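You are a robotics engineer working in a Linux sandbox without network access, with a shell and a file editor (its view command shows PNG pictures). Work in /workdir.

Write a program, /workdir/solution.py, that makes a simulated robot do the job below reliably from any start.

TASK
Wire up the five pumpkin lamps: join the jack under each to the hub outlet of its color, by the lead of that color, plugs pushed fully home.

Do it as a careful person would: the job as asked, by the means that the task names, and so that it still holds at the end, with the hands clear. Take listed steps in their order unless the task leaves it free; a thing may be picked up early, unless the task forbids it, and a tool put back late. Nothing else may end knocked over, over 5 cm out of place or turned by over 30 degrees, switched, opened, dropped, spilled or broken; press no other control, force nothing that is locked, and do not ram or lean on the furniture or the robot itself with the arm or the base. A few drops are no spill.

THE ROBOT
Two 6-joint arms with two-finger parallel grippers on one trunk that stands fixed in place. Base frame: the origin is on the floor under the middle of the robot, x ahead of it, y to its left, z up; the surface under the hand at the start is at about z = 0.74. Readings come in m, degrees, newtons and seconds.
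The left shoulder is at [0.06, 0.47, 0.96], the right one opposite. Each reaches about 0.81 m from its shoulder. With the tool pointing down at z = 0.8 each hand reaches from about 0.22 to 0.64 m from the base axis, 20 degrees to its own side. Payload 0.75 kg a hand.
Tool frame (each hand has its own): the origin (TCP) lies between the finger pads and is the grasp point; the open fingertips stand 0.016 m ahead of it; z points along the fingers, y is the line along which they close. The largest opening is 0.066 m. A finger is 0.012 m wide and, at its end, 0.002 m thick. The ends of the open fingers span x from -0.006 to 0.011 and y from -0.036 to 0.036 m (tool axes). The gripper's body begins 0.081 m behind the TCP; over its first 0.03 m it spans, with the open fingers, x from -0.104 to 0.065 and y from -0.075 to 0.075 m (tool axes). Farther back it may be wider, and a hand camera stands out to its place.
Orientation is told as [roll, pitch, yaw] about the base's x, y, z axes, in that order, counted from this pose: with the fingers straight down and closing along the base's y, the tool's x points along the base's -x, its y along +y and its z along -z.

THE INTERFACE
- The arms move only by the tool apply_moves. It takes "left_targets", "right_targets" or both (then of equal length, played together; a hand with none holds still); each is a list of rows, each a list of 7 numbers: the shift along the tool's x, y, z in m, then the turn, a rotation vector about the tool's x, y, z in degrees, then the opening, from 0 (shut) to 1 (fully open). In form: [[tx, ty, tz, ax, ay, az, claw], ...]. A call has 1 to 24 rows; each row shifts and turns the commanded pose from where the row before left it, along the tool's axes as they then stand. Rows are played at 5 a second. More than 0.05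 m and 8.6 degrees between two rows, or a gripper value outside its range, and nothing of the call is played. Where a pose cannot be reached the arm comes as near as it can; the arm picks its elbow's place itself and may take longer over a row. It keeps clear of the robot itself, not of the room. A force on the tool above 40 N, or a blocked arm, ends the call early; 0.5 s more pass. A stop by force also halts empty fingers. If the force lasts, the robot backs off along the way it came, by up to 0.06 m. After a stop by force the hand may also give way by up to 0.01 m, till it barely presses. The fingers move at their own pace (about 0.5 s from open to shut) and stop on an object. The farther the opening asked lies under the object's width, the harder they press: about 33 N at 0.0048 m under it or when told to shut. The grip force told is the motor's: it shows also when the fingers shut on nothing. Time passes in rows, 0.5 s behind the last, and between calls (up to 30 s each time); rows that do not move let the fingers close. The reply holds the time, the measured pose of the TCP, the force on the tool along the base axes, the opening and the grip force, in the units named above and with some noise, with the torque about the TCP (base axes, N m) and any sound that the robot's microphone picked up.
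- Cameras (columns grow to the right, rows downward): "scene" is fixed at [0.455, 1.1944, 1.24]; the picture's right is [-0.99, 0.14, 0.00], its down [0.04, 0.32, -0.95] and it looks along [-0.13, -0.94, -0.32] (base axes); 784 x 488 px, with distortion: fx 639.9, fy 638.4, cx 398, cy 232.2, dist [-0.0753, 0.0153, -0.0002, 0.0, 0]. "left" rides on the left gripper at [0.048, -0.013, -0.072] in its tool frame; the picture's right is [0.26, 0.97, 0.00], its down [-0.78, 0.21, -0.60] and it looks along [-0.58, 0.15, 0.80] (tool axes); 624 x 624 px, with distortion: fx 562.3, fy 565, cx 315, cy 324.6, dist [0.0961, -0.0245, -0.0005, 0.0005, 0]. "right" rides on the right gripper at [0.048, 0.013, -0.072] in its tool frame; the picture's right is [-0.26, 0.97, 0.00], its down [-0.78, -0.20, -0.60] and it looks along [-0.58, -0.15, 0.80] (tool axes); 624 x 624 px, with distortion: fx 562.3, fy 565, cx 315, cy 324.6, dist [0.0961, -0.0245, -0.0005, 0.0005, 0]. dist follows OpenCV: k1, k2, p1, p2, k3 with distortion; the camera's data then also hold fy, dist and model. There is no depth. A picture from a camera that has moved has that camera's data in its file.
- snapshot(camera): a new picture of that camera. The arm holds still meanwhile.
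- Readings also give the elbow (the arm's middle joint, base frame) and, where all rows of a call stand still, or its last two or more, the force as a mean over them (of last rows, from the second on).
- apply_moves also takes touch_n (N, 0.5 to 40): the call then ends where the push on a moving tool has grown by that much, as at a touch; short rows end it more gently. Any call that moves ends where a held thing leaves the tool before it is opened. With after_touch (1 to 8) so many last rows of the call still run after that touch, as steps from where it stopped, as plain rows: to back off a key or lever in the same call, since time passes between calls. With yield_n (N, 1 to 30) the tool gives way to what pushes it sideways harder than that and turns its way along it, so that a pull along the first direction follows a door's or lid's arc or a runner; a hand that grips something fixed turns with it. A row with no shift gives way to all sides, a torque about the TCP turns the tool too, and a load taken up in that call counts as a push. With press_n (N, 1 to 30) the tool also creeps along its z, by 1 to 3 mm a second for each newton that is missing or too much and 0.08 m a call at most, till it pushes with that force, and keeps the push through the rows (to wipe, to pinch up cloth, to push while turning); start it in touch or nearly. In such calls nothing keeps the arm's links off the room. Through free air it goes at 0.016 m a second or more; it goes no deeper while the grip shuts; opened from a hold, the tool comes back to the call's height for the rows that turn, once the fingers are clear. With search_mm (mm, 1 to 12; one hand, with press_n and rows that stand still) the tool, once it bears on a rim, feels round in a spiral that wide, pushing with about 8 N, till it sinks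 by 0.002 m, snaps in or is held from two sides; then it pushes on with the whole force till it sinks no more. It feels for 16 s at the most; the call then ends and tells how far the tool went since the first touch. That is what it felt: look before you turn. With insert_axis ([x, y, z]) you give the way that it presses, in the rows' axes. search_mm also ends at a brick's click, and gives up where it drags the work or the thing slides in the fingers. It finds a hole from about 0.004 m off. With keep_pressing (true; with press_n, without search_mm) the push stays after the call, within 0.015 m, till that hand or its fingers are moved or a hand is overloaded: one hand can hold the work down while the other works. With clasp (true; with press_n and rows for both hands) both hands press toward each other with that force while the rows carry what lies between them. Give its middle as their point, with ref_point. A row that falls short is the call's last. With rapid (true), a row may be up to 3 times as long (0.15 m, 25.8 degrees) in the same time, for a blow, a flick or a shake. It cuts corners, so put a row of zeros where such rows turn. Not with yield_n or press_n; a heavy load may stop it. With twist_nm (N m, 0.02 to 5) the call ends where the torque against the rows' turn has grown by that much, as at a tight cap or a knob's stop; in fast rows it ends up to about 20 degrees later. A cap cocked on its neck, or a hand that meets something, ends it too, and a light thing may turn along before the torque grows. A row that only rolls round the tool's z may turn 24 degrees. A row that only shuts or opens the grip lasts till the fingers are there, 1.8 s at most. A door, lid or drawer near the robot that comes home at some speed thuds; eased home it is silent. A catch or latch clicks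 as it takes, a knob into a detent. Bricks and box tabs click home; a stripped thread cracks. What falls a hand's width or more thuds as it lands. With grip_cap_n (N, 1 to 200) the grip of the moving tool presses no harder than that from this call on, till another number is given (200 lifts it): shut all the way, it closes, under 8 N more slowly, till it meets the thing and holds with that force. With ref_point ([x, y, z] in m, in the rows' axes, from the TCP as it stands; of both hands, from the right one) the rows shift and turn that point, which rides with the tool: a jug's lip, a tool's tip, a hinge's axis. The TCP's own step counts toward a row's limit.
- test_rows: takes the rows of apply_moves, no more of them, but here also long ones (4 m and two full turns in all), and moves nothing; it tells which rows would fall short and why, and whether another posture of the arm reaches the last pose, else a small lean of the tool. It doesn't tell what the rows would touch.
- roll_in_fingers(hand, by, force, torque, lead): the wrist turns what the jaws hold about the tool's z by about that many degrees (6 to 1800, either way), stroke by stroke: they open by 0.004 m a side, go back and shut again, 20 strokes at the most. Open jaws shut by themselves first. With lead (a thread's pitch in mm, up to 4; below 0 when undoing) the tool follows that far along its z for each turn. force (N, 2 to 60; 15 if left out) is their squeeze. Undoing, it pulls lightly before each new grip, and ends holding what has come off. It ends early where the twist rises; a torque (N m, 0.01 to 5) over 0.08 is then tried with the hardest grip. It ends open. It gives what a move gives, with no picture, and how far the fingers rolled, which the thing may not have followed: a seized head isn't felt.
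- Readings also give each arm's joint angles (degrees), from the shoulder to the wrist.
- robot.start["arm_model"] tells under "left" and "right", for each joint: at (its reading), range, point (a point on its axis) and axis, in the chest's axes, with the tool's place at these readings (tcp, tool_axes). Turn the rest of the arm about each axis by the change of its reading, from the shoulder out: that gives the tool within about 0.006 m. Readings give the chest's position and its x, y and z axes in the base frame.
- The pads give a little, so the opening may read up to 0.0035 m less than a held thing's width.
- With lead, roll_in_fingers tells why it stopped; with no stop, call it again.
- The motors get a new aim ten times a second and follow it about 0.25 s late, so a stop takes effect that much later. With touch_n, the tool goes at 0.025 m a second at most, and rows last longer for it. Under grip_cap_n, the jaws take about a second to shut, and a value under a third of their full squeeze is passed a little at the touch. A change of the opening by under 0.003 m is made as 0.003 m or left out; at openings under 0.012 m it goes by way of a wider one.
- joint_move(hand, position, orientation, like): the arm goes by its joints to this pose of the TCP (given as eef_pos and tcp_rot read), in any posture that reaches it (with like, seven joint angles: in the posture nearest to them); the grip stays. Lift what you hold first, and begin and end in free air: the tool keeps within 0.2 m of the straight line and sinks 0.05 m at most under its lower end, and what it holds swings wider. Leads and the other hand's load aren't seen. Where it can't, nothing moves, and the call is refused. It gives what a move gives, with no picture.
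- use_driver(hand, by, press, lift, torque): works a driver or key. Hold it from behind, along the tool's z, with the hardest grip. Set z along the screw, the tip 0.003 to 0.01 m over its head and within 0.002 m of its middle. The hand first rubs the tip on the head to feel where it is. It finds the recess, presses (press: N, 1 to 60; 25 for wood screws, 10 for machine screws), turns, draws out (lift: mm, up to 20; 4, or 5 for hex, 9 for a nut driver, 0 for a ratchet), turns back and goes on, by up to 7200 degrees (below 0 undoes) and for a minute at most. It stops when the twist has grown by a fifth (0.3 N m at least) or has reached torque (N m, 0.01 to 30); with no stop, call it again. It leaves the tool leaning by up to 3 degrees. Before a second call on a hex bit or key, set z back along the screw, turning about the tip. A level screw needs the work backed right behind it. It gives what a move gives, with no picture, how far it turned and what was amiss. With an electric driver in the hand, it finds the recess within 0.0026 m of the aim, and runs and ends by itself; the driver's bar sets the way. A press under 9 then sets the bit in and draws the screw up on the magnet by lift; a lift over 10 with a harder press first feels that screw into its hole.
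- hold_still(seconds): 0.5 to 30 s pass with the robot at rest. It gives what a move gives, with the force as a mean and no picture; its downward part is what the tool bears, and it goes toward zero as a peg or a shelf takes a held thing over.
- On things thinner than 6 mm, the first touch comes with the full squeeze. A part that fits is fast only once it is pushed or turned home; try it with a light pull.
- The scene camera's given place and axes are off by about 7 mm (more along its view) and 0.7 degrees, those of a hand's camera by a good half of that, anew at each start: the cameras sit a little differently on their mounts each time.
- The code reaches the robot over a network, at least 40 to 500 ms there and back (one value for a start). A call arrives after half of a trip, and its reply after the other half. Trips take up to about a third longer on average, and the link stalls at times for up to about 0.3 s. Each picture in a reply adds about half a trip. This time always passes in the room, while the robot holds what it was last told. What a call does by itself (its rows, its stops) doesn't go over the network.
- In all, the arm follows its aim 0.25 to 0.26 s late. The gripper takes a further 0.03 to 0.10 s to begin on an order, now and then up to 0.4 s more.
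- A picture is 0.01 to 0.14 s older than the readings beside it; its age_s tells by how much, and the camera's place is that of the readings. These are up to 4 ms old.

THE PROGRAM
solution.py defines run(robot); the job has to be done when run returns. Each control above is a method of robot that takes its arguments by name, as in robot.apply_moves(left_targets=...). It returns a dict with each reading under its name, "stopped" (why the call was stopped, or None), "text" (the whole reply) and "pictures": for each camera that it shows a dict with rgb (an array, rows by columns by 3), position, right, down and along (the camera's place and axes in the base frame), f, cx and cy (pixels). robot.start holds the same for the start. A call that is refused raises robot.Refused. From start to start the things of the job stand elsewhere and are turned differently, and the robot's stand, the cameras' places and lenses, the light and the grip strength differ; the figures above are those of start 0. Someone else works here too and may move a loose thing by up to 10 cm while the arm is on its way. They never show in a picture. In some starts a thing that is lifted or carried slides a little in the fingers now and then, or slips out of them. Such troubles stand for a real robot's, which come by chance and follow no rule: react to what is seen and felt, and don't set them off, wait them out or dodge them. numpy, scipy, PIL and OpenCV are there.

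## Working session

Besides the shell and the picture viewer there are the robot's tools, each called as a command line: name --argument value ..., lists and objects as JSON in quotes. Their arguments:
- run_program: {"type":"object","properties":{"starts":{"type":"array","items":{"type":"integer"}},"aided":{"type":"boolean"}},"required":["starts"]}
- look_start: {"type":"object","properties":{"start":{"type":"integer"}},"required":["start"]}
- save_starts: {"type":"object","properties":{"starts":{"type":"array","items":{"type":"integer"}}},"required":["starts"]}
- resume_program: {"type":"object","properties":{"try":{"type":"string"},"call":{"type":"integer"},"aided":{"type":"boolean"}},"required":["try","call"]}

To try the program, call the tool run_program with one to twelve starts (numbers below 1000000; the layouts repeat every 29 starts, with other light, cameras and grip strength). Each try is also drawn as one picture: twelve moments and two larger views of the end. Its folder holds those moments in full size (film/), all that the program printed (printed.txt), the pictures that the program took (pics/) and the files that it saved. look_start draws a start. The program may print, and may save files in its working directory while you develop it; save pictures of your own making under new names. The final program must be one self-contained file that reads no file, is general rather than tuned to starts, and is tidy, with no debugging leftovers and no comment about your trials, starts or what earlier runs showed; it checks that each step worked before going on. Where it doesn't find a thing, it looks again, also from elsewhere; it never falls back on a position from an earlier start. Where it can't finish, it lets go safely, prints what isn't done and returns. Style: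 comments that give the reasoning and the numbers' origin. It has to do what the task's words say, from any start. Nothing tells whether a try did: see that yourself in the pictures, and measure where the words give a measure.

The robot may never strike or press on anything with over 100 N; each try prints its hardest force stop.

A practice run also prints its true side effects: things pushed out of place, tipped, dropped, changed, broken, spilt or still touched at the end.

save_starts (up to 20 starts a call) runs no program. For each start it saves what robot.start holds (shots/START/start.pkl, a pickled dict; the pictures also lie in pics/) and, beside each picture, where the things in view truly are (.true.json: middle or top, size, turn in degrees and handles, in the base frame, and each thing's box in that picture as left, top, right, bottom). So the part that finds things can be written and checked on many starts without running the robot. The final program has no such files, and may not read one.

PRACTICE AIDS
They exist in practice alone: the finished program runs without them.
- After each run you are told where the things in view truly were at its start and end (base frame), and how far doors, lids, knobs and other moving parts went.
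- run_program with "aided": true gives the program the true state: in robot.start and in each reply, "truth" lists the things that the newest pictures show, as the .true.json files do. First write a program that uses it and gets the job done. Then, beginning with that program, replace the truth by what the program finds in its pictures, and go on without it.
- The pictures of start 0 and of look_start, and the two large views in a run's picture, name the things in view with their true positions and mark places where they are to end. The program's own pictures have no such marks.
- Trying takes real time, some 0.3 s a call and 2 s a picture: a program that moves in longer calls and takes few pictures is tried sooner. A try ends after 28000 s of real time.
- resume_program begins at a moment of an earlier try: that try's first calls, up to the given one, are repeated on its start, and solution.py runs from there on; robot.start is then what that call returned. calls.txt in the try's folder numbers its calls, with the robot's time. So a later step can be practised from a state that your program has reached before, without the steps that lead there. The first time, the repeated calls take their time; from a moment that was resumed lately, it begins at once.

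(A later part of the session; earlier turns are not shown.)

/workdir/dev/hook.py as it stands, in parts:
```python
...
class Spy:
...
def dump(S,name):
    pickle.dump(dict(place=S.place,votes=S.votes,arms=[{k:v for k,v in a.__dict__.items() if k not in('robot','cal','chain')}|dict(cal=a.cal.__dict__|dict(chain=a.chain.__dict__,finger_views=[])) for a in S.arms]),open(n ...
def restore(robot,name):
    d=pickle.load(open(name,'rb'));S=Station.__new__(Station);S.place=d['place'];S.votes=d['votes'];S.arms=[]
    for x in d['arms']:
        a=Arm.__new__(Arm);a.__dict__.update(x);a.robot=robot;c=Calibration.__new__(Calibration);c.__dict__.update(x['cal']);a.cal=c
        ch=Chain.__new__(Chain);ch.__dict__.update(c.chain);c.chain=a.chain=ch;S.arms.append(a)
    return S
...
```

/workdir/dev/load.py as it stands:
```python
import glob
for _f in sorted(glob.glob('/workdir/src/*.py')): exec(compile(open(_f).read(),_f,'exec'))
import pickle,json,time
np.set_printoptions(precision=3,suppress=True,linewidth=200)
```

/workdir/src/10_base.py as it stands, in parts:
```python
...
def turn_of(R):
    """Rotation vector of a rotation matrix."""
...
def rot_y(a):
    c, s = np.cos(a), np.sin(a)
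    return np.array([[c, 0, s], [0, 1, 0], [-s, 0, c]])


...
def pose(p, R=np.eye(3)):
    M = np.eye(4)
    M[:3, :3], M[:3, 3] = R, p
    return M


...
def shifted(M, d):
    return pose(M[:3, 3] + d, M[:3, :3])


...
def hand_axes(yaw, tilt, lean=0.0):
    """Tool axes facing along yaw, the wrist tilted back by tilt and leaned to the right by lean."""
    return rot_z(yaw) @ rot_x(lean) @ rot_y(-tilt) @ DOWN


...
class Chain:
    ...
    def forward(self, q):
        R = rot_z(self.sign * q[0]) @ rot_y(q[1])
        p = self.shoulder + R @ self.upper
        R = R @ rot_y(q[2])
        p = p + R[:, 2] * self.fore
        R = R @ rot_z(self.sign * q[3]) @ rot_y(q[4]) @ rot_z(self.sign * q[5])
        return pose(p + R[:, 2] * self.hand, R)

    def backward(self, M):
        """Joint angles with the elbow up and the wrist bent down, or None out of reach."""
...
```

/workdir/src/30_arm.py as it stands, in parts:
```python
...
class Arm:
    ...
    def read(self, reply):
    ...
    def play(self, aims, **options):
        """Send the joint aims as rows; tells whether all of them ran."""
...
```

```bash
cd /workdir; python3 -c "import matplotlib; print(matplotlib.__version__)"; cat > dev/c2.py <<'E'
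exec(open('/workdir/dev/hook.py').read())
log=pickle.load(open('runs/011_start1/log.pkl','rb'))
for L in log:
    aim=np.degrees([l[1] for l in L]);q=np.degrees([l[2] for l in L]);t=np.array([l[0] for l in L])
    print(q[0])
    for i in range(len(L)): print('%5.1f'%t[i],'%5.2f'%(aim[i,0]-aim[0,0]),'lead',np.round(aim[i]-q[i],2),'dq',np.round(q[i]-q[max(i-1,0)],2))
    break
E
python3 dev/c2.py
```

```text
[ 59.508  48.127  58.461 -38.397  60.679  73.583]
 87.0  0.00 lead [ 0.37  0.06 -0.14 -0.35 -0.47  0.53] dq [0. 0. 0. 0. 0. 0.]
 87.8  0.00 lead [ 0.33 -0.2   0.43 -0.29 -0.55  0.55] dq [ 0.04  0.26 -0.57 -0.06  0.08 -0.02]
 88.7  0.00 lead [ 0.32 -0.21  0.47 -0.3  -0.58  0.57] dq [ 0.01  0.01 -0.05  0.01  0.03 -0.02]
 89.5  0.00 lead [ 0.32 -0.23  0.51 -0.3  -0.6   0.58] dq [ 0.01  0.02 -0.04  0.01  0.02 -0.01]
 90.2  0.15 lead [ 0.44 -0.15  0.43 -0.17 -0.35  0.7 ] dq [ 0.03  0.07 -0.06  0.01 -0.4   0.03]
 91.0  0.30 lead [ 0.29  0.01  0.24 -0.05 -0.41  0.7 ] dq [ 0.3  -0.01  0.03  0.03 -0.09  0.15]
 91.8  0.45 lead [ 0.19  0.06  0.22  0.21 -0.67  0.13] dq [ 0.25  0.11 -0.13 -0.1   0.11  0.71]
 92.6  0.60 lead [ 0.31  0.15  0.04 -0.14 -0.61  0.32] dq [ 0.03  0.06  0.03  0.5  -0.21 -0.03]
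 93.4  0.75 lead [ 0.29  0.    0.18  0.   -0.74  0.49] dq [ 0.17  0.3  -0.29  0.   -0.02 -0.02]
 94.2  0.90 lead [ 0.19 -0.36  0.71  0.18 -0.93  0.67] dq [ 0.26  0.51 -0.68 -0.03  0.05 -0.03]
 95.1  1.05 lead [ 0.26 -0.19  0.54 -0.21 -0.94  0.64] dq [ 0.07 -0.01  0.02  0.54 -0.14  0.18]
 95.9  1.20 lead [ 0.27 -0.12  0.43 -0.11 -0.89  0.52] dq [ 0.15  0.07 -0.04  0.06 -0.2   0.26]
 96.7  1.35 lead [ 0.13 -0.03  0.27  0.13 -0.8   0.52] dq [ 0.28  0.06  0.01 -0.09 -0.23  0.16]
 97.5  1.50 lead [ 0.17 -0.15  0.38  0.27 -0.53  0.02] dq [ 0.11  0.27 -0.26  0.01 -0.43  0.65]
 98.3  1.65 lead [ 0.16  0.    0.2   0.05 -0.58  0.14] dq [ 0.16 -0.    0.03  0.37 -0.09  0.03]
 99.1  1.80 lead [ 0.19 -0.21  0.67  0.09 -0.87  0.3 ] dq [ 0.12  0.37 -0.62  0.11  0.14 -0.02]
 99.9  1.65 lead [ 0.03 -0.43  0.96 -0.15 -0.6   0.22] dq [ 0.01  0.06 -0.14  0.08 -0.12 -0.07]
100.7  1.50 lead [-0.09 -0.6   1.15 -0.13 -0.65  0.1 ] dq [-0.03  0.02 -0.04 -0.17  0.21 -0.03]
101.5  1.35 lead [-0.26 -0.63  0.82 -0.12 -0.3  -0.18] dq [ 0.02 -0.12  0.49 -0.16 -0.2   0.13]
102.3  1.20 lead [-0.31 -0.88  1.16 -0.31 -0.6   0.06] dq [-0.1   0.1  -0.19  0.04  0.45 -0.39]
103.1  1.05 lead [-0.31 -0.93  1.07 -0.4  -0.72  0.25] dq [-0.15 -0.1   0.24 -0.06  0.27 -0.34]
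103.9  0.90 lead [-0.35 -1.12  1.31 -0.18 -0.68  0.26] dq [-0.11  0.04 -0.09 -0.37  0.11 -0.16]
104.7  0.75 lead [-0.33 -1.34  1.1  -0.22 -0.38  0.13] dq [-0.17  0.07  0.36 -0.11 -0.15 -0.02]
105.5  0.60 lead [-0.32 -1.44  1.07 -0.13 -0.34 -0.  ] dq [-0.16 -0.05  0.17 -0.24  0.11 -0.02]
106.3  0.45 lead [-0.28 -1.59  0.99 -0.15 -0.45  0.14] dq [-0.2   0.    0.23 -0.13  0.26 -0.29]
107.1  0.30 lead [-0.34 -1.72  1.09 -0.25 -0.36  0.09] dq [-0.09 -0.03  0.06 -0.05  0.06 -0.11]
107.9  0.15 lead [-0.33 -1.88  1.17 -0.31 -0.62  0.31] dq [-0.16  0.01  0.07 -0.1   0.41 -0.36]
108.7  0.00 lead [-0.16 -1.9   1.12 -0.42 -0.36  0.44] dq [-0.32 -0.13  0.19 -0.03 -0.11 -0.28]
109.6 -0.15 lead [-0.28 -1.9   0.85  0.03 -0.31  0.32] dq [-0.03 -0.15  0.42 -0.61  0.1  -0.03]
110.4 -0.30 lead [-0.18 -1.78  0.86 -0.14 -0.35  0.14] dq [-0.25 -0.27  0.14  0.03  0.19  0.03]
111.2 -0.45 lead [-0.22 -1.88  1.09 -0.27 -0.39  0.29] dq [-0.11 -0.05 -0.07 -0.02  0.2  -0.3 ]
112.0 -0.60 lead [-0.27 -1.51  0.51 -0.34 -0.12  0.07] dq [-0.1  -0.53  0.72 -0.09 -0.12  0.07]
113.0 -0.75 lead [-0.18 -1.61  0.64 -0.22 -0.25  0.3 ] dq [-0.24 -0.04  0.03 -0.26  0.27 -0.38]
113.8 -0.90 lead [-0.32 -1.66  0.57 -0.18 -0.03  0.14] dq [-0.01 -0.1   0.22 -0.2  -0.06  0.01]
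114.6 -1.05 lead [-0.26 -1.76  0.66 -0.35 -0.45  0.11] dq [-0.21 -0.05  0.06  0.03  0.56 -0.12]
115.4 -1.20 lead [-0.36 -1.69  0.68 -0.06 -0.29 -0.05] dq [-0.05 -0.22  0.13 -0.44 -0.    0.01]
116.2 -1.35 lead [-0.27 -1.64  0.59 -0.13 -0.28 -0.23] dq [-0.24 -0.2   0.23 -0.08  0.14  0.03]
117.0 -1.50 lead [-0.15 -1.61  0.62 -0.27 -0.14 -0.05] dq [-0.28 -0.18  0.12 -0.01  0.01 -0.32]
117.9 -1.65 lead [-0.12 -1.61  0.6  -0.27 -0.12  0.25] dq [-0.18 -0.15  0.17 -0.15  0.14 -0.45]
118.7 -1.80 lead [-0.31 -1.34  0.14 -0.02  0.01 -0.03] dq [ 0.05 -0.42  0.61 -0.39  0.02  0.12]
119.5 -1.65 lead [-0.14 -1.04 -0.28  0.16  0.02  0.14] dq [-0.02 -0.15  0.26 -0.03 -0.16 -0.01]
120.3 -1.50 lead [ 0.01 -0.93 -0.27  0.24 -0.18  0.3 ] dq [ 0.    0.04 -0.15  0.06  0.05 -0.01]
121.1 -1.35 lead [ 0.2  -0.76 -0.23  0.26 -0.41  0.51] dq [-0.04 -0.02 -0.19  0.13  0.07 -0.06]
121.9 -1.20 lead [ 0.24 -0.62 -0.3   0.42 -0.57  0.2 ] dq [ 0.11  0.01 -0.08 -0.    0.01  0.46]
122.7 -1.05 lead [ 0.31 -0.44 -0.46  0.01 -0.36  0.3 ] dq [ 0.08 -0.04  0.01  0.56 -0.36  0.05]
123.5 -0.90 lead [ 0.21 -0.24 -0.24  0.12 -0.54  0.48] dq [ 0.25 -0.05 -0.37  0.04  0.03 -0.04]
124.3 -0.75 lead [ 0.23 -0.19  0.    0.04 -0.64  0.64] dq [ 0.14  0.1  -0.39  0.23 -0.05 -0.01]
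125.1 -0.60 lead [ 0.22  0.01  0.03 -0.03 -0.74  0.58] dq [ 0.16 -0.05 -0.18  0.22 -0.05  0.21]
125.9 -0.45 lead [ 0.18 -0.26  0.64  0.01 -0.91  0.74] dq [ 0.18  0.42 -0.76  0.11  0.02 -0.01]
126.7 -0.30 lead [ 0.13 -0.18  0.39  0.2  -0.61  0.53] dq [ 0.21  0.06  0.1  -0.04 -0.45  0.36]
127.5 -0.15 lead [ 0.24 -0.27  0.41 -0.   -0.71  0.57] dq [ 0.04  0.24 -0.17  0.36 -0.06  0.11]
128.3  0.00 lead [ 0.19 -0.3   0.65  0.02 -0.89  0.82] dq [ 0.21  0.18 -0.39  0.13  0.04 -0.09]
129.1  0.15 lead [ 0.18 -0.35  0.61  0.16 -0.89  0.64] dq [ 0.15  0.2  -0.1   0.02 -0.15  0.32]
129.8  0.30 lead [ 0.27 -0.3   0.61 -0.12 -1.    0.76] dq [ 0.06  0.1  -0.15  0.43 -0.04  0.03]
130.7  0.45 lead [ 0.33 -0.14  0.35  0.01 -0.25  0.47] dq [ 0.09 -0.01  0.11  0.02 -0.9   0.45]
131.4  0.60 lead [ 0.18  0.04  0.13  0.17 -0.39  0.43] dq [ 0.3  -0.03  0.07 -0.01 -0.01  0.19]
132.2  0.75 lead [ 0.34 -0.04  0.13 -0.13 -0.51  0.63] dq [-0.01  0.23 -0.15  0.45 -0.03 -0.05]
133.0  0.90 lead [ 0.16 -0.14  0.27  0.06 -0.88  0.51] dq [ 0.33  0.26 -0.29 -0.04  0.22  0.26]
133.8  1.05 lead [ 0.28 -0.01  0.03  0.21 -0.13  0.35] dq [ 0.03  0.01  0.09 -0.   -0.9   0.32]
134.6  1.20 lead [ 0.34  0.03 -0.17  0.09 -0.24  0.4 ] dq [ 0.09  0.12  0.05  0.28 -0.04  0.09]
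135.4  1.20 lead [ 0.28 -0.01 -0.13  0.1  -0.28  0.34] dq [ 0.07  0.04 -0.04 -0.01  0.04  0.06]
136.2  1.20 lead [ 0.26 -0.09  0.05  0.07 -0.37  0.39] dq [ 0.02  0.08 -0.17  0.03  0.09 -0.05]
137.0  1.20 lead [ 0.25 -0.11  0.09  0.06 -0.38  0.4 ] dq [ 0.01  0.02 -0.04  0.01  0.02 -0.01]
137.9 -1.20 lead [ 0.08 -1.77  0.92 -0.41 -0.28  0.11] dq [-2.23 -0.75  1.57 -1.92  2.29 -2.11]
138.7 -1.20 lead [ 0.06 -1.77  0.89 -0.21 -0.41  0.13] dq [ 0.03 -0.    0.02 -0.2   0.13 -0.02]
139.5 -1.20 lead [ 0.06 -1.71  0.79 -0.2  -0.38  0.1 ] dq [-0.   -0.06  0.1  -0.01 -0.03  0.03]
140.3 -1.20 lead [ 0.05 -1.69  0.77 -0.2  -0.39  0.1 ] dq [ 0.01 -0.02  0.02 -0.    0.01  0.01]
141.1  1.20 lead [-0.04 -0.71  1.19  0.14 -1.19  0.95] dq [ 2.49  1.43 -2.82  2.06 -1.6   1.54]
141.9  1.20 lead [-0.1  -0.78  1.25  0.13 -1.12  0.9 ] dq [ 0.07  0.07 -0.06  0.02 -0.07  0.05]
142.7  1.20 lead [-0.1  -0.82  1.31  0.11 -1.15  0.93] dq [-0.    0.03 -0.07  0.01  0.02 -0.03]
143.5  1.20 lead [-0.09 -0.79  1.26  0.11 -1.08  0.84] dq [-0.01 -0.03  0.06  0.01 -0.06  0.08]Traceback (most recent call last):
  File "<string>", line 1, in <module>
    import matplotlib; print(matplotlib.__version__)
    ^^^^^^^^^^^^^^^^^
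ModuleNotFoundError: No module named 'matplotlib'
```

```bash
cd /workdir; cat > dev/c2.py <<'E'
exec(open('/workdir/dev/hook.py').read())
S=restore(None,'/workdir/dev/S1.pkl')
log=pickle.load(open('runs/011_start1/log.pkl','rb'))
for a,L in zip(S.arms,log):
    for i,(t,aim,q,F,T) in enumerate(L):
        A=a.chain.forward(aim);B=a.chain.forward(q)
        # jacobian
        J=np.array([np.r_[(a.chain.forward(q+d)[:3,3]-B[:3,3]),turn_of(a.chain.forward(q+d)[:3,:3]@B[:3,:3].T)]/1e-6 for d in np.eye(6)*1e-6])
        if a.hand=='right' or i<30: print('%5.1f'%t,'%5.2f'%np.degrees(aim[0]-L[0][1][0]),'err',np.round((B[:3,3]-A[:3,3])*1e3,1),np.round(np.degrees(turn_of(B[:3,:3]@A[:3,:3].T)),1),'lead',np.round(np.degrees(aim-q),2),'tau',np.round(-J@np.r_[F,T],2))
E
python3 dev/c2.py
```

```text
 87.0  0.00 err [ 1.6  4.3 -1.1] [0.6 0.5 0.3] lead [ 0.37  0.06 -0.14 -0.35 -0.47  0.53] tau [ 1.35 -0.76 -1.88 -0.15 -1.46  0.03]
 87.8  0.00 err [ 2.4  2.6 -0.3] [0.4 0.3 0.3] lead [ 0.33 -0.2   0.43 -0.29 -0.55  0.55] tau [ 1.02 -0.29 -1.78 -0.19 -1.5   0.04]
 88.7  0.00 err [ 2.4  2.5 -0.2] [0.4 0.3 0.3] lead [ 0.32 -0.21  0.47 -0.3  -0.58  0.57] tau [ 1.04 -0.38 -1.86 -0.2  -1.57  0.03]
 89.5  0.00 err [ 2.4  2.4 -0.2] [0.4 0.3 0.3] lead [ 0.32 -0.23  0.51 -0.3  -0.6   0.58] tau [ 1.26 -0.21 -1.59 -0.12 -1.42 -0.03]
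 90.2  0.15 err [3.8 2.8 0.5] [0.4 0.1 0.1] lead [ 0.44 -0.15  0.43 -0.17 -0.35  0.7 ] tau [ 0.43  0.05 -0.07  0.13 -0.18  0.06]
 91.0  0.30 err [2.5 2.5 1.3] [ 0.5  0.  -0. ] lead [ 0.29  0.01  0.24 -0.05 -0.41  0.7 ] tau [ 0.82  0.19 -0.57  0.07 -0.65  0.03]
 91.8  0.45 err [2.1 2.9 2. ] [ 0.5 -0.1  0.4] lead [ 0.19  0.06  0.22  0.21 -0.67  0.13] tau [ 0.25  0.88 -0.28  0.08 -0.68  0.07]
 92.6  0.60 err [2.  3.8 1.3] [0.4 0.2 0.5] lead [ 0.31  0.15  0.04 -0.14 -0.61  0.32] tau [ 0.85 -0.07 -1.46 -0.06 -1.41  0.01]
 93.4  0.75 err [2.3 3.8 0.8] [0.7 0.1 0.3] lead [ 0.29  0.    0.18  0.   -0.74  0.49] tau [ 0.81 -0.51 -2.02 -0.16 -1.72  0.05]
 94.2  0.90 err [2.6 2.4 0.4] [ 0.9 -0.1  0.2] lead [ 0.19 -0.36  0.71  0.18 -0.93  0.67] tau [ 0.85 -0.94 -2.25 -0.23 -1.64  0.08]
 95.1  1.05 err [2.1 3.1 0.4] [0.7 0.2 0.4] lead [ 0.26 -0.19  0.54 -0.21 -0.94  0.64] tau [ 0.55 -0.26 -0.94 -0.04 -0.82  0.03]
 95.9  1.20 err [2.2 3.3 0.7] [0.7 0.1 0.4] lead [ 0.27 -0.12  0.43 -0.11 -0.89  0.52] tau [ 1.05 -0.4  -1.42 -0.04 -1.23  0.05]
 96.7  1.35 err [1.5 2.8 1.1] [ 0.8 -0.   0.2] lead [ 0.13 -0.03  0.27  0.13 -0.8   0.52] tau [ 0.8  -0.31 -1.59 -0.09 -1.37  0.09]
 97.5  1.50 err [2.4 1.9 0.9] [ 0.3 -0.2  0.4] lead [ 0.17 -0.15  0.38  0.27 -0.53  0.02] tau [ 0.38  0.52 -0.13  0.16 -0.42  0.08]
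 98.3  1.65 err [1.6 2.4 1. ] [ 0.4 -0.   0.4] lead [ 0.16  0.    0.2   0.05 -0.58  0.14] tau [ 0.49 -0.2  -1.17 -0.11 -1.07 -0.  ]
 99.1  1.80 err [2.5 2.1 1.5] [ 0.5 -0.1  0.4] lead [ 0.19 -0.21  0.67  0.09 -0.87  0.3 ] tau [ 1.22 -0.1  -1.67 -0.02 -1.59 -0.02]
 99.9  1.65 err [ 1.2 -0.8  0.7] [0.1 0.  0.2] lead [ 0.03 -0.43  0.96 -0.15 -0.6   0.22] tau [ 0.22 -0.06  0.16  0.06  0.09 -0.03]
100.7  1.50 err [ 0.4 -1.9 -0. ] [ 0.  -0.   0.2] lead [-0.09 -0.6   1.15 -0.13 -0.65  0.1 ] tau [-0.39  0.96  0.5  -0.06  0.09 -0.07]
101.5  1.35 err [-1.5 -2.9 -2.2] [-0.1  0.1  0.1] lead [-0.26 -0.63  0.82 -0.12 -0.3  -0.18] tau [-0.27  1.1   1.36  0.18  0.73 -0.05]
102.3  1.20 err [-2.1 -3.3 -3.3] [0.1 0.3 0.1] lead [-0.31 -0.88  1.16 -0.31 -0.6   0.06] tau [ 0.07  0.41  0.32 -0.05  0.11 -0.11]
103.1  1.05 err [-2.6 -2.6 -4.5] [0.4 0.4 0. ] lead [-0.31 -0.93  1.07 -0.4  -0.72  0.25] tau [ 0.07 -0.31 -0.47 -0.17 -0.26 -0.1 ]
103.9  0.90 err [-2.  -3.5 -4.7] [ 0.4  0.2 -0.1] lead [-0.35 -1.12  1.31 -0.18 -0.68  0.26] tau [-0.74  0.76  1.25  0.07  0.82 -0.04]
104.7  0.75 err [-2.4 -3.3 -8.3] [ 0.5  0.4 -0.1] lead [-0.33 -1.34  1.1  -0.22 -0.38  0.13] tau [-1.16  0.15  1.6  -0.01  1.46 -0.05]
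105.5  0.60 err [-2.2 -3.  -9.3] [ 0.5  0.4 -0.1] lead [-0.32 -1.44  1.07 -0.13 -0.34 -0.  ] tau [-0.67 -0.03  1.23 -0.01  1.18 -0.06]
106.3  0.45 err [ -2.2  -1.8 -11.5] [ 0.9  0.5 -0.1] lead [-0.28 -1.59  0.99 -0.15 -0.45  0.14] tau [-0.71 -0.7   0.59 -0.21  0.95 -0.11]
107.1  0.30 err [ -2.8  -2.8 -12.4] [ 0.8  0.6 -0.1] lead [-0.34 -1.72  1.09 -0.25 -0.36  0.09] tau [-0.97 -0.3   0.67 -0.23  0.88 -0.08]
107.9  0.15 err [ -2.9  -2.  -13.8] [ 1.1  0.8 -0.1] lead [-0.33 -1.88  1.17 -0.31 -0.62  0.31] tau [-0.63 -0.67  0.89 -0.1   1.2  -0.1 ]
108.7  0.00 err [ -1.7  -1.7 -14.4] [ 1.   0.8 -0.2] lead [-0.16 -1.9   1.12 -0.42 -0.36  0.44] tau [-0.91 -0.18  1.77 -0.01  1.73 -0.13]
109.6 -0.15 err [ -2.2  -1.4 -15.1] [ 1.4  0.6 -0.4] lead [-0.28 -1.9   0.85  0.03 -0.31  0.32] tau [-1.56  0.03  1.87 -0.    1.85  0.03]
110.4 -0.30 err [ -1.6  -0.9 -14.1] [ 1.1  0.7 -0. ] lead [-0.18 -1.78  0.86 -0.14 -0.35  0.14] tau [-1.03 -0.06  1.76  0.16  1.71  0.01]
148.5  0.00 err [1.  3.7 2.8] [ 1.   0.  -0.4] lead [-0.12  0.19  0.4  -2.45  0.01  1.52] tau [-0.35  0.66  0.91 -0.09  0.39 -0.08]
149.3  0.00 err [1.6 4.2 1.5] [ 0.9 -0.1 -0. ] lead [-0.1  -0.11  0.43 -2.17  0.39  1.6 ] tau [-0.25  0.86  0.83 -0.03  0.26 -0.03]
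150.1  0.00 err [1.4 4.2 1.4] [ 0.9 -0.1 -0. ] lead [-0.12 -0.1   0.39 -2.08  0.42  1.49] tau [0.02 0.8  0.77 0.03 0.17 0.  ]
150.9  0.00 err [1.3 4.1 1.2] [ 0.9 -0.1 -0. ] lead [-0.12 -0.12  0.35 -2.01  0.47  1.42] tau [ 0.09  0.98  0.94 -0.02  0.23 -0.06]
151.7  0.15 err [0.4 1.6 0.1] [ 0.5  0.1 -0. ] lead [ 0.07 -0.09  0.14 -1.75  0.27  1.47] tau [ 0.44  0.62  0.11  0.09 -0.07  0.04]
152.5  0.30 err [1.3 0.6 1. ] [ 0.6 -0.2 -0.2] lead [ 0.22  0.04  0.04 -1.    0.49  0.7 ] tau [-0.02  0.54  0.49  0.04  0.11  0.02]
153.3  0.45 err [ 0.7 -0.6 -0.3] [ 0.3  0.  -0.2] lead [ 0.28 -0.06 -0.03 -0.92  0.31  0.83] tau [ 0.01 -0.01 -0.72  0.06 -0.3   0.08]
154.1  0.60 err [-0.7 -1.  -0.5] [ 0.5  0.6 -0.5] lead [ 0.34  0.04 -0.01 -2.71 -0.13  2.17] tau [-0.16 -0.25 -1.57 -0.12 -0.58 -0.04]
154.9  0.75 err [ 0.  -0.9  0.2] [ 0.5  0.1 -0.3] lead [ 0.34  0.13 -0.2  -1.52  0.41  1.28] tau [ 0.63  0.18 -0.53  0.05 -0.4   0.  ]
155.7  0.90 err [-1.  -0.6  0. ] [ 0.3  0.1 -0.1] lead [ 0.19  0.19 -0.3  -1.28  0.3   1.17] tau [ 0.65 -0.14 -1.64  0.02 -0.79  0.01]
156.5  1.05 err [-2.  -1.2 -0.3] [ 0.5  0.6 -0.5] lead [ 0.27  0.25 -0.31 -2.59 -0.    1.96] tau [ 0.05 -0.1  -1.28 -0.08 -0.53 -0.04]
157.3  1.20 err [-0.8 -0.7 -0.2] [ 0.5  0.1 -0.2] lead [ 0.23  0.15 -0.31 -1.29  0.42  1.02] tau [ 0.53  0.17 -0.96  0.02 -0.57  0.01]
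158.1  1.35 err [-1.8 -0.8 -0.6] [ 0.3  0.2 -0.1] lead [ 0.1   0.19 -0.45 -0.79  0.34  0.58] tau [ 0.55  0.26 -1.11  0.03 -0.62  0.01]
158.9  1.50 err [-2.1 -0.9 -0.9] [ 0.2  0.2 -0.4] lead [ 0.    0.16 -0.43 -0.03  0.17 -0.43] tau [ 0.38 -0.17 -1.54 -0.01 -0.74  0.01]
159.7  1.65 err [-3.1 -1.1 -0.6] [ 0.2  0.3 -0.1] lead [ 0.05  0.34 -0.6  -1.08  0.18  0.89] tau [ 0.56 -0.   -1.16  0.07 -0.64  0.06]
160.5  1.80 err [-2.4 -1.5 -0.3] [ 0.1  0.4 -0.2] lead [ 0.1   0.31 -0.42 -1.14 -0.08  0.91] tau [ 0.44 -0.39 -1.7   0.04 -0.8   0.04]
161.3  1.65 err [-2.2  0.9 -0.5] [ 0.5  0.4 -0.4] lead [-0.1   0.13 -0.26 -1.52  0.15  0.77] tau [ 0.06 -0.21 -1.2  -0.02 -0.57  0.  ]
162.1  1.50 err [-2.4  3.1 -0.7] [0.7 0.4 0.1] lead [-0.21 -0.01 -0.11 -2.94  0.29  2.41] tau [ 0.01 -0.15 -0.51 -0.03 -0.21 -0.02]
162.9  1.35 err [-1.5  3.6 -1. ] [1.  0.5 0. ] lead [-0.08 -0.17  0.05 -4.17  0.46  3.46] tau [-0.26 -0.63 -0.57 -0.04 -0.1  -0.  ]
163.7  1.20 err [-1.8  3.7 -1.7] [0.5 0.6 0.2] lead [-0.28 -0.32  0.22 -3.13  0.02  2.61] tau [-0.36 -0.96 -0.56 -0.05 -0.06  0.01]
164.5  1.05 err [-0.8  4.8 -1.8] [0.5 0.3 0.5] lead [-0.34 -0.49  0.32 -2.46  0.32  2.27] tau [-0.28  0.15  1.08  0.02  0.46  0.01]
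165.3  0.90 err [-0.7  5.5 -2.2] [0.6 0.3 0.3] lead [-0.5  -0.6   0.33 -1.44  0.42  0.88] tau [-0.01 -0.04  1.2   0.07  0.57  0.03]
166.1  0.75 err [-0.9  4.5 -2.9] [0.6 0.5 0.3] lead [-0.28 -0.65  0.31 -2.63  0.42  2.22] tau [-0.55 -0.31  1.38 -0.01  0.75 -0.01]
166.9  0.60 err [-1.1  4.6 -3.1] [0.8 0.7 0.2] lead [-0.21 -0.66  0.3  -3.51  0.45  2.87] tau [-0.13 -0.47  1.16 -0.01  0.52 -0.03]
167.7  0.45 err [-1.5  4.3 -3.8] [0.6 0.5 0.4] lead [-0.29 -0.7   0.13 -2.3   0.62  1.97] tau [ 0.3  -0.76  0.42  0.07  0.24  0.03]
168.5  0.30 err [-2.   5.  -4.2] [0.6 0.6 0.3] lead [-0.45 -0.78  0.18 -2.15  0.51  1.51] tau [-0.14 -0.16  1.61  0.1   0.68  0.05]
169.3  0.15 err [-1.8  4.8 -2.8] [0.7 0.4 0.3] lead [-0.45 -0.52  0.04 -1.52  0.63  0.92] tau [-0.19 -0.31  1.26 -0.01  0.62 -0.03]
170.1  0.00 err [-1.6  4.8 -3.2] [0.7 0.6 0.4] lead [-0.28 -0.62  0.17 -3.05  0.57  2.57] tau [-0.32 -1.1   0.27 -0.05  0.35 -0.03]
170.8 -0.15 err [-1.3  3.9 -3. ] [0.8 0.6 0.2] lead [-0.12 -0.56  0.14 -3.3   0.58  2.79] tau [-0.29 -0.35  0.99  0.03  0.58  0.02]
171.7 -0.30 err [-1.2  4.1 -3.9] [0.6 0.7 0.1] lead [-0.27 -0.77  0.25 -2.31  0.42  1.7 ] tau [-0.14 -0.85  0.42 -0.03  0.36 -0.04]
172.4 -0.45 err [-1.4  4.4 -3.8] [0.5 0.5 0.4] lead [-0.35 -0.74  0.18 -1.94  0.53  1.54] tau [ 0.2  -0.4   0.99  0.06  0.39 -0.  ]
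173.2 -0.60 err [-1.2  3.7 -4.2] [0.7 0.6 0.4] lead [-0.05 -0.76  0.09 -3.07  0.83  2.82] tau [-0.49 -0.56  1.14 -0.01  0.69 -0.  ]
174.1 -0.75 err [-0.8  4.5 -4.4] [0.9 0.6 0.2] lead [-0.12 -0.89  0.23 -3.08  0.84  2.51] tau [-0.49 -0.55  0.79 -0.06  0.51 -0.04]
174.8 -0.90 err [-0.6  3.8 -3.6] [0.5 0.3 0.5] lead [-0.2  -0.74  0.13 -1.5   0.77  1.37] tau [-0.08 -0.48  1.24  0.04  0.62  0.  ]
175.8 -1.05 err [-0.7  4.3 -4.2] [0.5 0.5 0.1] lead [-0.34 -0.88  0.27 -1.34  0.52  0.75] tau [ 0.17 -0.53  0.67  0.09  0.35  0.04]
176.6 -1.20 err [-0.1  4.9 -3.3] [ 0.9  0.5 -0.1] lead [-0.28 -0.82  0.39 -2.14  0.56  1.26] tau [-0.21 -0.5   0.9  -0.02  0.48 -0.04]
177.4 -1.35 err [-1.   5.  -3.7] [ 0.6  0.7 -0.2] lead [-0.48 -0.84  0.46 -1.82  0.09  0.79] tau [-0.27 -0.41  1.13 -0.08  0.66 -0.09]
178.2 -1.50 err [-0.2  4.8 -2.6] [ 0.8  0.6 -0.2] lead [-0.33 -0.69  0.46 -2.25  0.24  1.29] tau [-0.48 -0.57  1.   -0.03  0.62 -0.02]
179.0 -1.65 err [-0.2  3.2 -2.4] [ 0.4  0.4 -0.2] lead [-0.27 -0.57  0.28 -0.89  0.22  0.21] tau [ 0.36 -0.1   1.29  0.15  0.5   0.04]
179.8 -1.80 err [-0.8  4.7 -2.8] [0.5 0.4 0.3] lead [-0.43 -0.63  0.24 -1.29  0.43  0.82] tau [ 0.14 -0.14  1.28  0.08  0.58  0.  ]
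180.6 -1.65 err [-1.3  2.7 -2.8] [0.2 0.4 0.2] lead [-0.29 -0.49  0.07 -0.8   0.25  0.46] tau [-0.18 -0.15  0.75  0.05  0.39  0.04]
181.4 -1.50 err [-1.9  1.9 -2.8] [0.3 0.5 0.2] lead [-0.12 -0.36 -0.06 -1.69  0.27  1.44] tau [ 0.32 -0.09  0.2   0.04 -0.03 -0.01]
182.2 -1.35 err [-1.8  0.7 -2.1] [ 0.4  0.4 -0. ] lead [ 0.04 -0.16 -0.25 -1.34  0.42  1.05] tau [ 0.19 -0.39 -0.16  0.09 -0.04  0.08]
183.0 -1.20 err [-2.9 -0.8 -2.2] [ 0.5  0.7 -0.5] lead [ 0.19 -0.01 -0.38 -2.12  0.15  1.4 ] tau [ 0.38 -0.58 -1.23 -0.04 -0.5  -0.03]
183.8 -1.05 err [-2.5 -0.4 -1.1] [ 0.4  0.7 -0.4] lead [ 0.1   0.1  -0.21 -2.15 -0.17  1.54] tau [ 0.29 -0.28 -1.46 -0.02 -0.7   0.01]
184.6 -0.90 err [-2.9 -1.1 -0.5] [ 0.2  0.5 -0.2] lead [ 0.11  0.29 -0.37 -1.7  -0.17  1.45] tau [ 0.52 -0.41 -1.31  0.02 -0.62  0.02]
185.6 -0.75 err [-3.   0.2  0.2] [ 0.4  0.7 -0.1] lead [ 0.08  0.35 -0.21 -3.16 -0.32  2.75] tau [ 0.08 -0.31 -1.56 -0.01 -0.72  0.04]
186.4 -0.60 err [-1.5 -0.4  1.1] [ 0.6  0.1 -0.3] lead [ 0.18  0.44 -0.36 -1.66  0.23  1.19] tau [-0.02  0.79 -0.15  0.03 -0.2   0.04]
187.2 -0.45 err [-2.9 -0.7 -0. ] [ 0.3  0.3 -0.3] lead [-0.    0.39 -0.53 -0.86  0.1   0.4 ] tau [ 0.51  0.25 -1.14  0.04 -0.63  0.02]
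188.0 -0.30 err [-2.7 -0.9 -0.4] [ 0.5  0.4 -0.2] lead [ 0.22  0.33 -0.5  -2.17  0.23  1.84] tau [-0.09 -0.37 -1.89 -0.12 -0.79 -0.03]
188.8 -0.15 err [-2.2 -1.2 -0.5] [ 0.3  0.5 -0.2] lead [ 0.23  0.24 -0.34 -2.08  0.02  1.85] tau [ 0.46 -0.16 -1.31 -0.03 -0.62 -0.02]
189.6  0.00 err [-2.9 -2.1 -0.6] [ 0.   0.5 -0.1] lead [ 0.22  0.34 -0.48 -1.6  -0.15  1.53] tau [ 0.32 -0.05 -1.54  0.09 -0.76  0.11]
190.4  0.15 err [-2.7 -1.7 -0.1] [ 0.6  0.6 -0.5] lead [ 0.35  0.4  -0.44 -2.98 -0.03  2.37] tau [-0.22 -0.21 -1.71 -0.14 -0.71 -0.05]
191.2  0.30 err [-3.  -0.9 -0.6] [ 0.3  0.7 -0.2] lead [ 0.16  0.28 -0.34 -2.72 -0.16  2.38] tau [ 0.29 -0.14 -1.5  -0.01 -0.74  0.01]
192.2  0.45 err [-2.5  1.  -0.2] [ 0.4  0.3 -0.2] lead [-0.15  0.22 -0.34 -1.13  0.16  0.55] tau [-0.44  0.16 -1.11 -0.09 -0.46 -0.  ]
193.0  0.60 err [-3.3 -0.5 -1.2] [ 0.2  0.5 -0.2] lead [-0.03  0.2  -0.45 -1.41 -0.    0.99] tau [ 0.49 -0.13 -1.37  0.03 -0.71  0.03]
193.8  0.75 err [-2.6 -1.4  0.2] [ 0.4  0.6 -0.5] lead [ 0.2   0.4  -0.37 -2.33 -0.18  1.75] tau [ 0.18 -0.36 -1.44 -0.04 -0.6  -0.  ]
194.6  0.90 err [-2.9 -0.9  0.3] [ 0.4  0.6 -0.3] lead [ 0.18  0.43 -0.35 -3.05 -0.25  2.6 ] tau [-0.06  0.1  -1.39 -0.05 -0.63  0.01]
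195.4  1.05 err [-2.3 -0.1  0.9] [ 0.4  0.1 -0.1] lead [-0.01  0.46 -0.46 -1.11  0.17  0.83] tau [ 0.59 -0.27 -0.84  0.04 -0.5   0.01]
196.2  1.20 err [-2.7 -0.9  0. ] [ 0.4  0.2 -0.2] lead [ 0.07  0.4  -0.6  -1.    0.29  0.68] tau [ 0.11  0.03 -1.35 -0.   -0.64  0.04]
197.0  1.20 err [-2.6 -0.4 -0.4] [ 0.4  0.2 -0.2] lead [-0.    0.29 -0.54 -0.76  0.32  0.37] tau [ 0.33  0.08 -1.17  0.01 -0.64  0.02]
197.8  1.20 err [-2.4 -0.4 -0.1] [ 0.4  0.2 -0.2] lead [ 0.01  0.32 -0.49 -0.93  0.26  0.56] tau [ 0.52  0.12 -1.13  0.02 -0.67  0.02]
198.6  1.20 err [-2.3 -0.3 -0.1] [ 0.4  0.1 -0.2] lead [-0.01  0.31 -0.53 -0.51  0.37  0.14] tau [ 0.4   0.03 -1.14  0.02 -0.64  0.02]
199.4 -1.20 err [-0.4  6.1 -3.8] [1.  0.6 0. ] lead [-0.38 -0.92  0.41 -2.53  0.73  1.53] tau [ 0.09 -0.51  0.81 -0.11  0.49 -0.13]
200.2 -1.20 err [-0.9  5.6 -3.4] [0.9 0.5 0.1] lead [-0.38 -0.77  0.28 -2.4   0.67  1.51] tau [-0.29 -0.52  1.06 -0.13  0.68 -0.13]
201.0 -1.20 err [-1.1  5.6 -3.3] [0.9 0.5 0.1] lead [-0.4  -0.73  0.25 -2.39  0.66  1.48] tau [-0.18 -0.49  1.04 -0.13  0.61 -0.14]
201.8 -1.20 err [-1.2  5.5 -3.3] [0.9 0.5 0.1] lead [-0.39 -0.71  0.22 -2.38  0.67  1.48] tau [-0.04 -0.37  1.19 -0.08  0.66 -0.11]
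202.7  1.20 err [-2.6 -1.6  1.1] [ 0.6  0.6 -0.2] lead [ 0.43  0.61 -0.47 -4.25 -0.01  4.  ] tau [-0.01 -0.55 -1.79 -0.02 -0.79  0.03]
203.5  1.20 err [-2.4 -1.4  1.1] [ 0.6  0.6 -0.2] lead [ 0.42  0.57 -0.41 -4.25 -0.03  3.99] tau [ 0.14 -0.07 -1.33 -0.03 -0.63  0.  ]
204.3  1.20 err [-2.3 -1.3  1.1] [ 0.7  0.5 -0.2] lead [ 0.39  0.56 -0.45 -3.88  0.09  3.61] tau [ 0.24  0.03 -1.11 -0.02 -0.56 -0.01]
205.1  1.20 err [-2.1 -1.2  1.2] [ 0.7  0.5 -0.2] lead [ 0.4   0.55 -0.4  -3.94  0.06  3.68] tau [ 0.23 -0.02 -1.26 -0.01 -0.61 -0.  ]
```

```bash
cd /workdir; cat > solution.py <<'E'
exec(open('/workdir/dev/hook.py').read())
def run(robot):
    robot=Spy(robot);S=restore(robot,'/workdir/dev/S1.pkl');log=[]
    a=S.arms[0];M=pose([0.40,0.05,0.87],hand_axes(0,rad(35)))
    a.go(shifted(M,[-0.03,0,0]));a.go(M,step=0.005);A=a.chain.forward(a.aim)
    def note(): log.append((a.reply['time'],A.copy(),a.q.copy(),a.reply['left_eef_pos'],a.reply['left_tcp_rot'],a.reply['left_joint angles']))
    def to(): a.play([a.chain.backward(A)]);note()
    for k in range(3):to()
    for k in range(40):A=shifted(A,[0.0003,0,0]);to()
    for k in range(15):A=shifted(A,[0.0015,0,0]);to()
    for k in range(30):A=pose(A[:3,3],rot_y(rad(-0.12))@A[:3,:3]);to()
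    pickle.dump(log,open('log.pkl','wb'))
E
cat > dev/c3.py <<'E'
exec(open('/workdir/dev/hook.py').read())
S=restore(None,'/workdir/dev/S1.pkl');a=S.arms[0]
L=pickle.load(open(sorted(glob.glob('runs/*/log.pkl'))[-1],'rb'))
for t,A,q,p,r,j in L:
    print('%5.1f'%t,np.round((A[:3,3]-L[0][1][:3,3])*1e3,1),np.round((np.array(p)-L[0][3])*1e3,1),r,np.round(np.array(j)[[0,1,3,4,5,6]]-np.array(L[0][5])[[0,1,3,4,5,6]],1),np.round(np.degrees(a.chain.backward(A)-a.chain.backward(L[0][1])),1))
E
```

```text
(no output)
```

resume_program --try "007_start1" --call 70

```text
start 1: the program ran to its end; ended at 159 s after 90 calls; force stops 0; side effects: none; picture: runs/012_start1/film.png
truly, at the start (base frame, m): orange lead middle [0.301, -0.183, 0.742]; orange lead plug middle [0.275, -0.325, 0.746], turned 176.0 degrees; orange lead plug middle [0.317, -0.327, 0.746], turned 174.0 degrees; green lead middle [0.506, 0.347, 0.742]; green lead plug middle [0.442, 0.217, 0.746], turned -5.0 degrees; green lead plug middle [0.482, 0.204, 0.746], turned 156.0 degrees; white lead middle [0.461, -0.303, 0.742]; white lead plug middle [0.466, -0.159, 0.746], turned 11.0 degrees; white lead plug middle [0.507, -0.166, 0.746], turned 164.0 degrees; purple lead middle [0.338, 0.033, 0.742]; purple lead plug middle [0.345, -0.111, 0.746], turned -172.0 degrees; purple lead plug middle [0.386, -0.103, 0.746], turned -173.0 degrees; yellow lead middle [0.39, 0.261, 0.742]; yellow lead plug middle [0.377, 0.405, 0.746], turned 173.0 degrees; yellow lead plug middle [0.419, 0.403, 0.746], turned 173.0 degrees; battery hub switch middle [0.523, -0.046, 0.802], slid to 0.012 (shut 0.0, open 0.012)
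truly, at the end (base frame, m): orange lead middle [0.301, -0.183, 0.742]; orange lead plug middle [0.275, -0.325, 0.746], turned 176.0 degrees; orange lead plug middle [0.317, -0.327, 0.746], turned 174.0 degrees; green lead middle [0.506, 0.347, 0.742]; green lead plug middle [0.442, 0.217, 0.746], turned -5.0 degrees; green lead plug middle [0.482, 0.204, 0.746], turned 156.0 degrees; white lead middle [0.461, -0.303, 0.742]; white lead plug middle [0.466, -0.159, 0.746], turned 11.0 degrees; purple lead middle [0.338, 0.033, 0.742]; purple lead plug middle [0.345, -0.111, 0.746], turned -172.0 degrees; purple lead plug middle [0.386, -0.103, 0.746], turned -173.0 degrees; yellow lead middle [0.39, 0.261, 0.742]; yellow lead plug middle [0.377, 0.405, 0.746], turned 173.0 degrees; yellow lead plug middle [0.419, 0.403, 0.746], turned 173.0 degrees; battery hub switch middle [0.523, -0.046, 0.802], slid to 0.012 (shut 0.0, open 0.012)
truly, parts that move: battery hub switch slides from 0 (shut) to 12 (open) mm: 12 at the start, 12 to 12 on the way, 12 at the end
```

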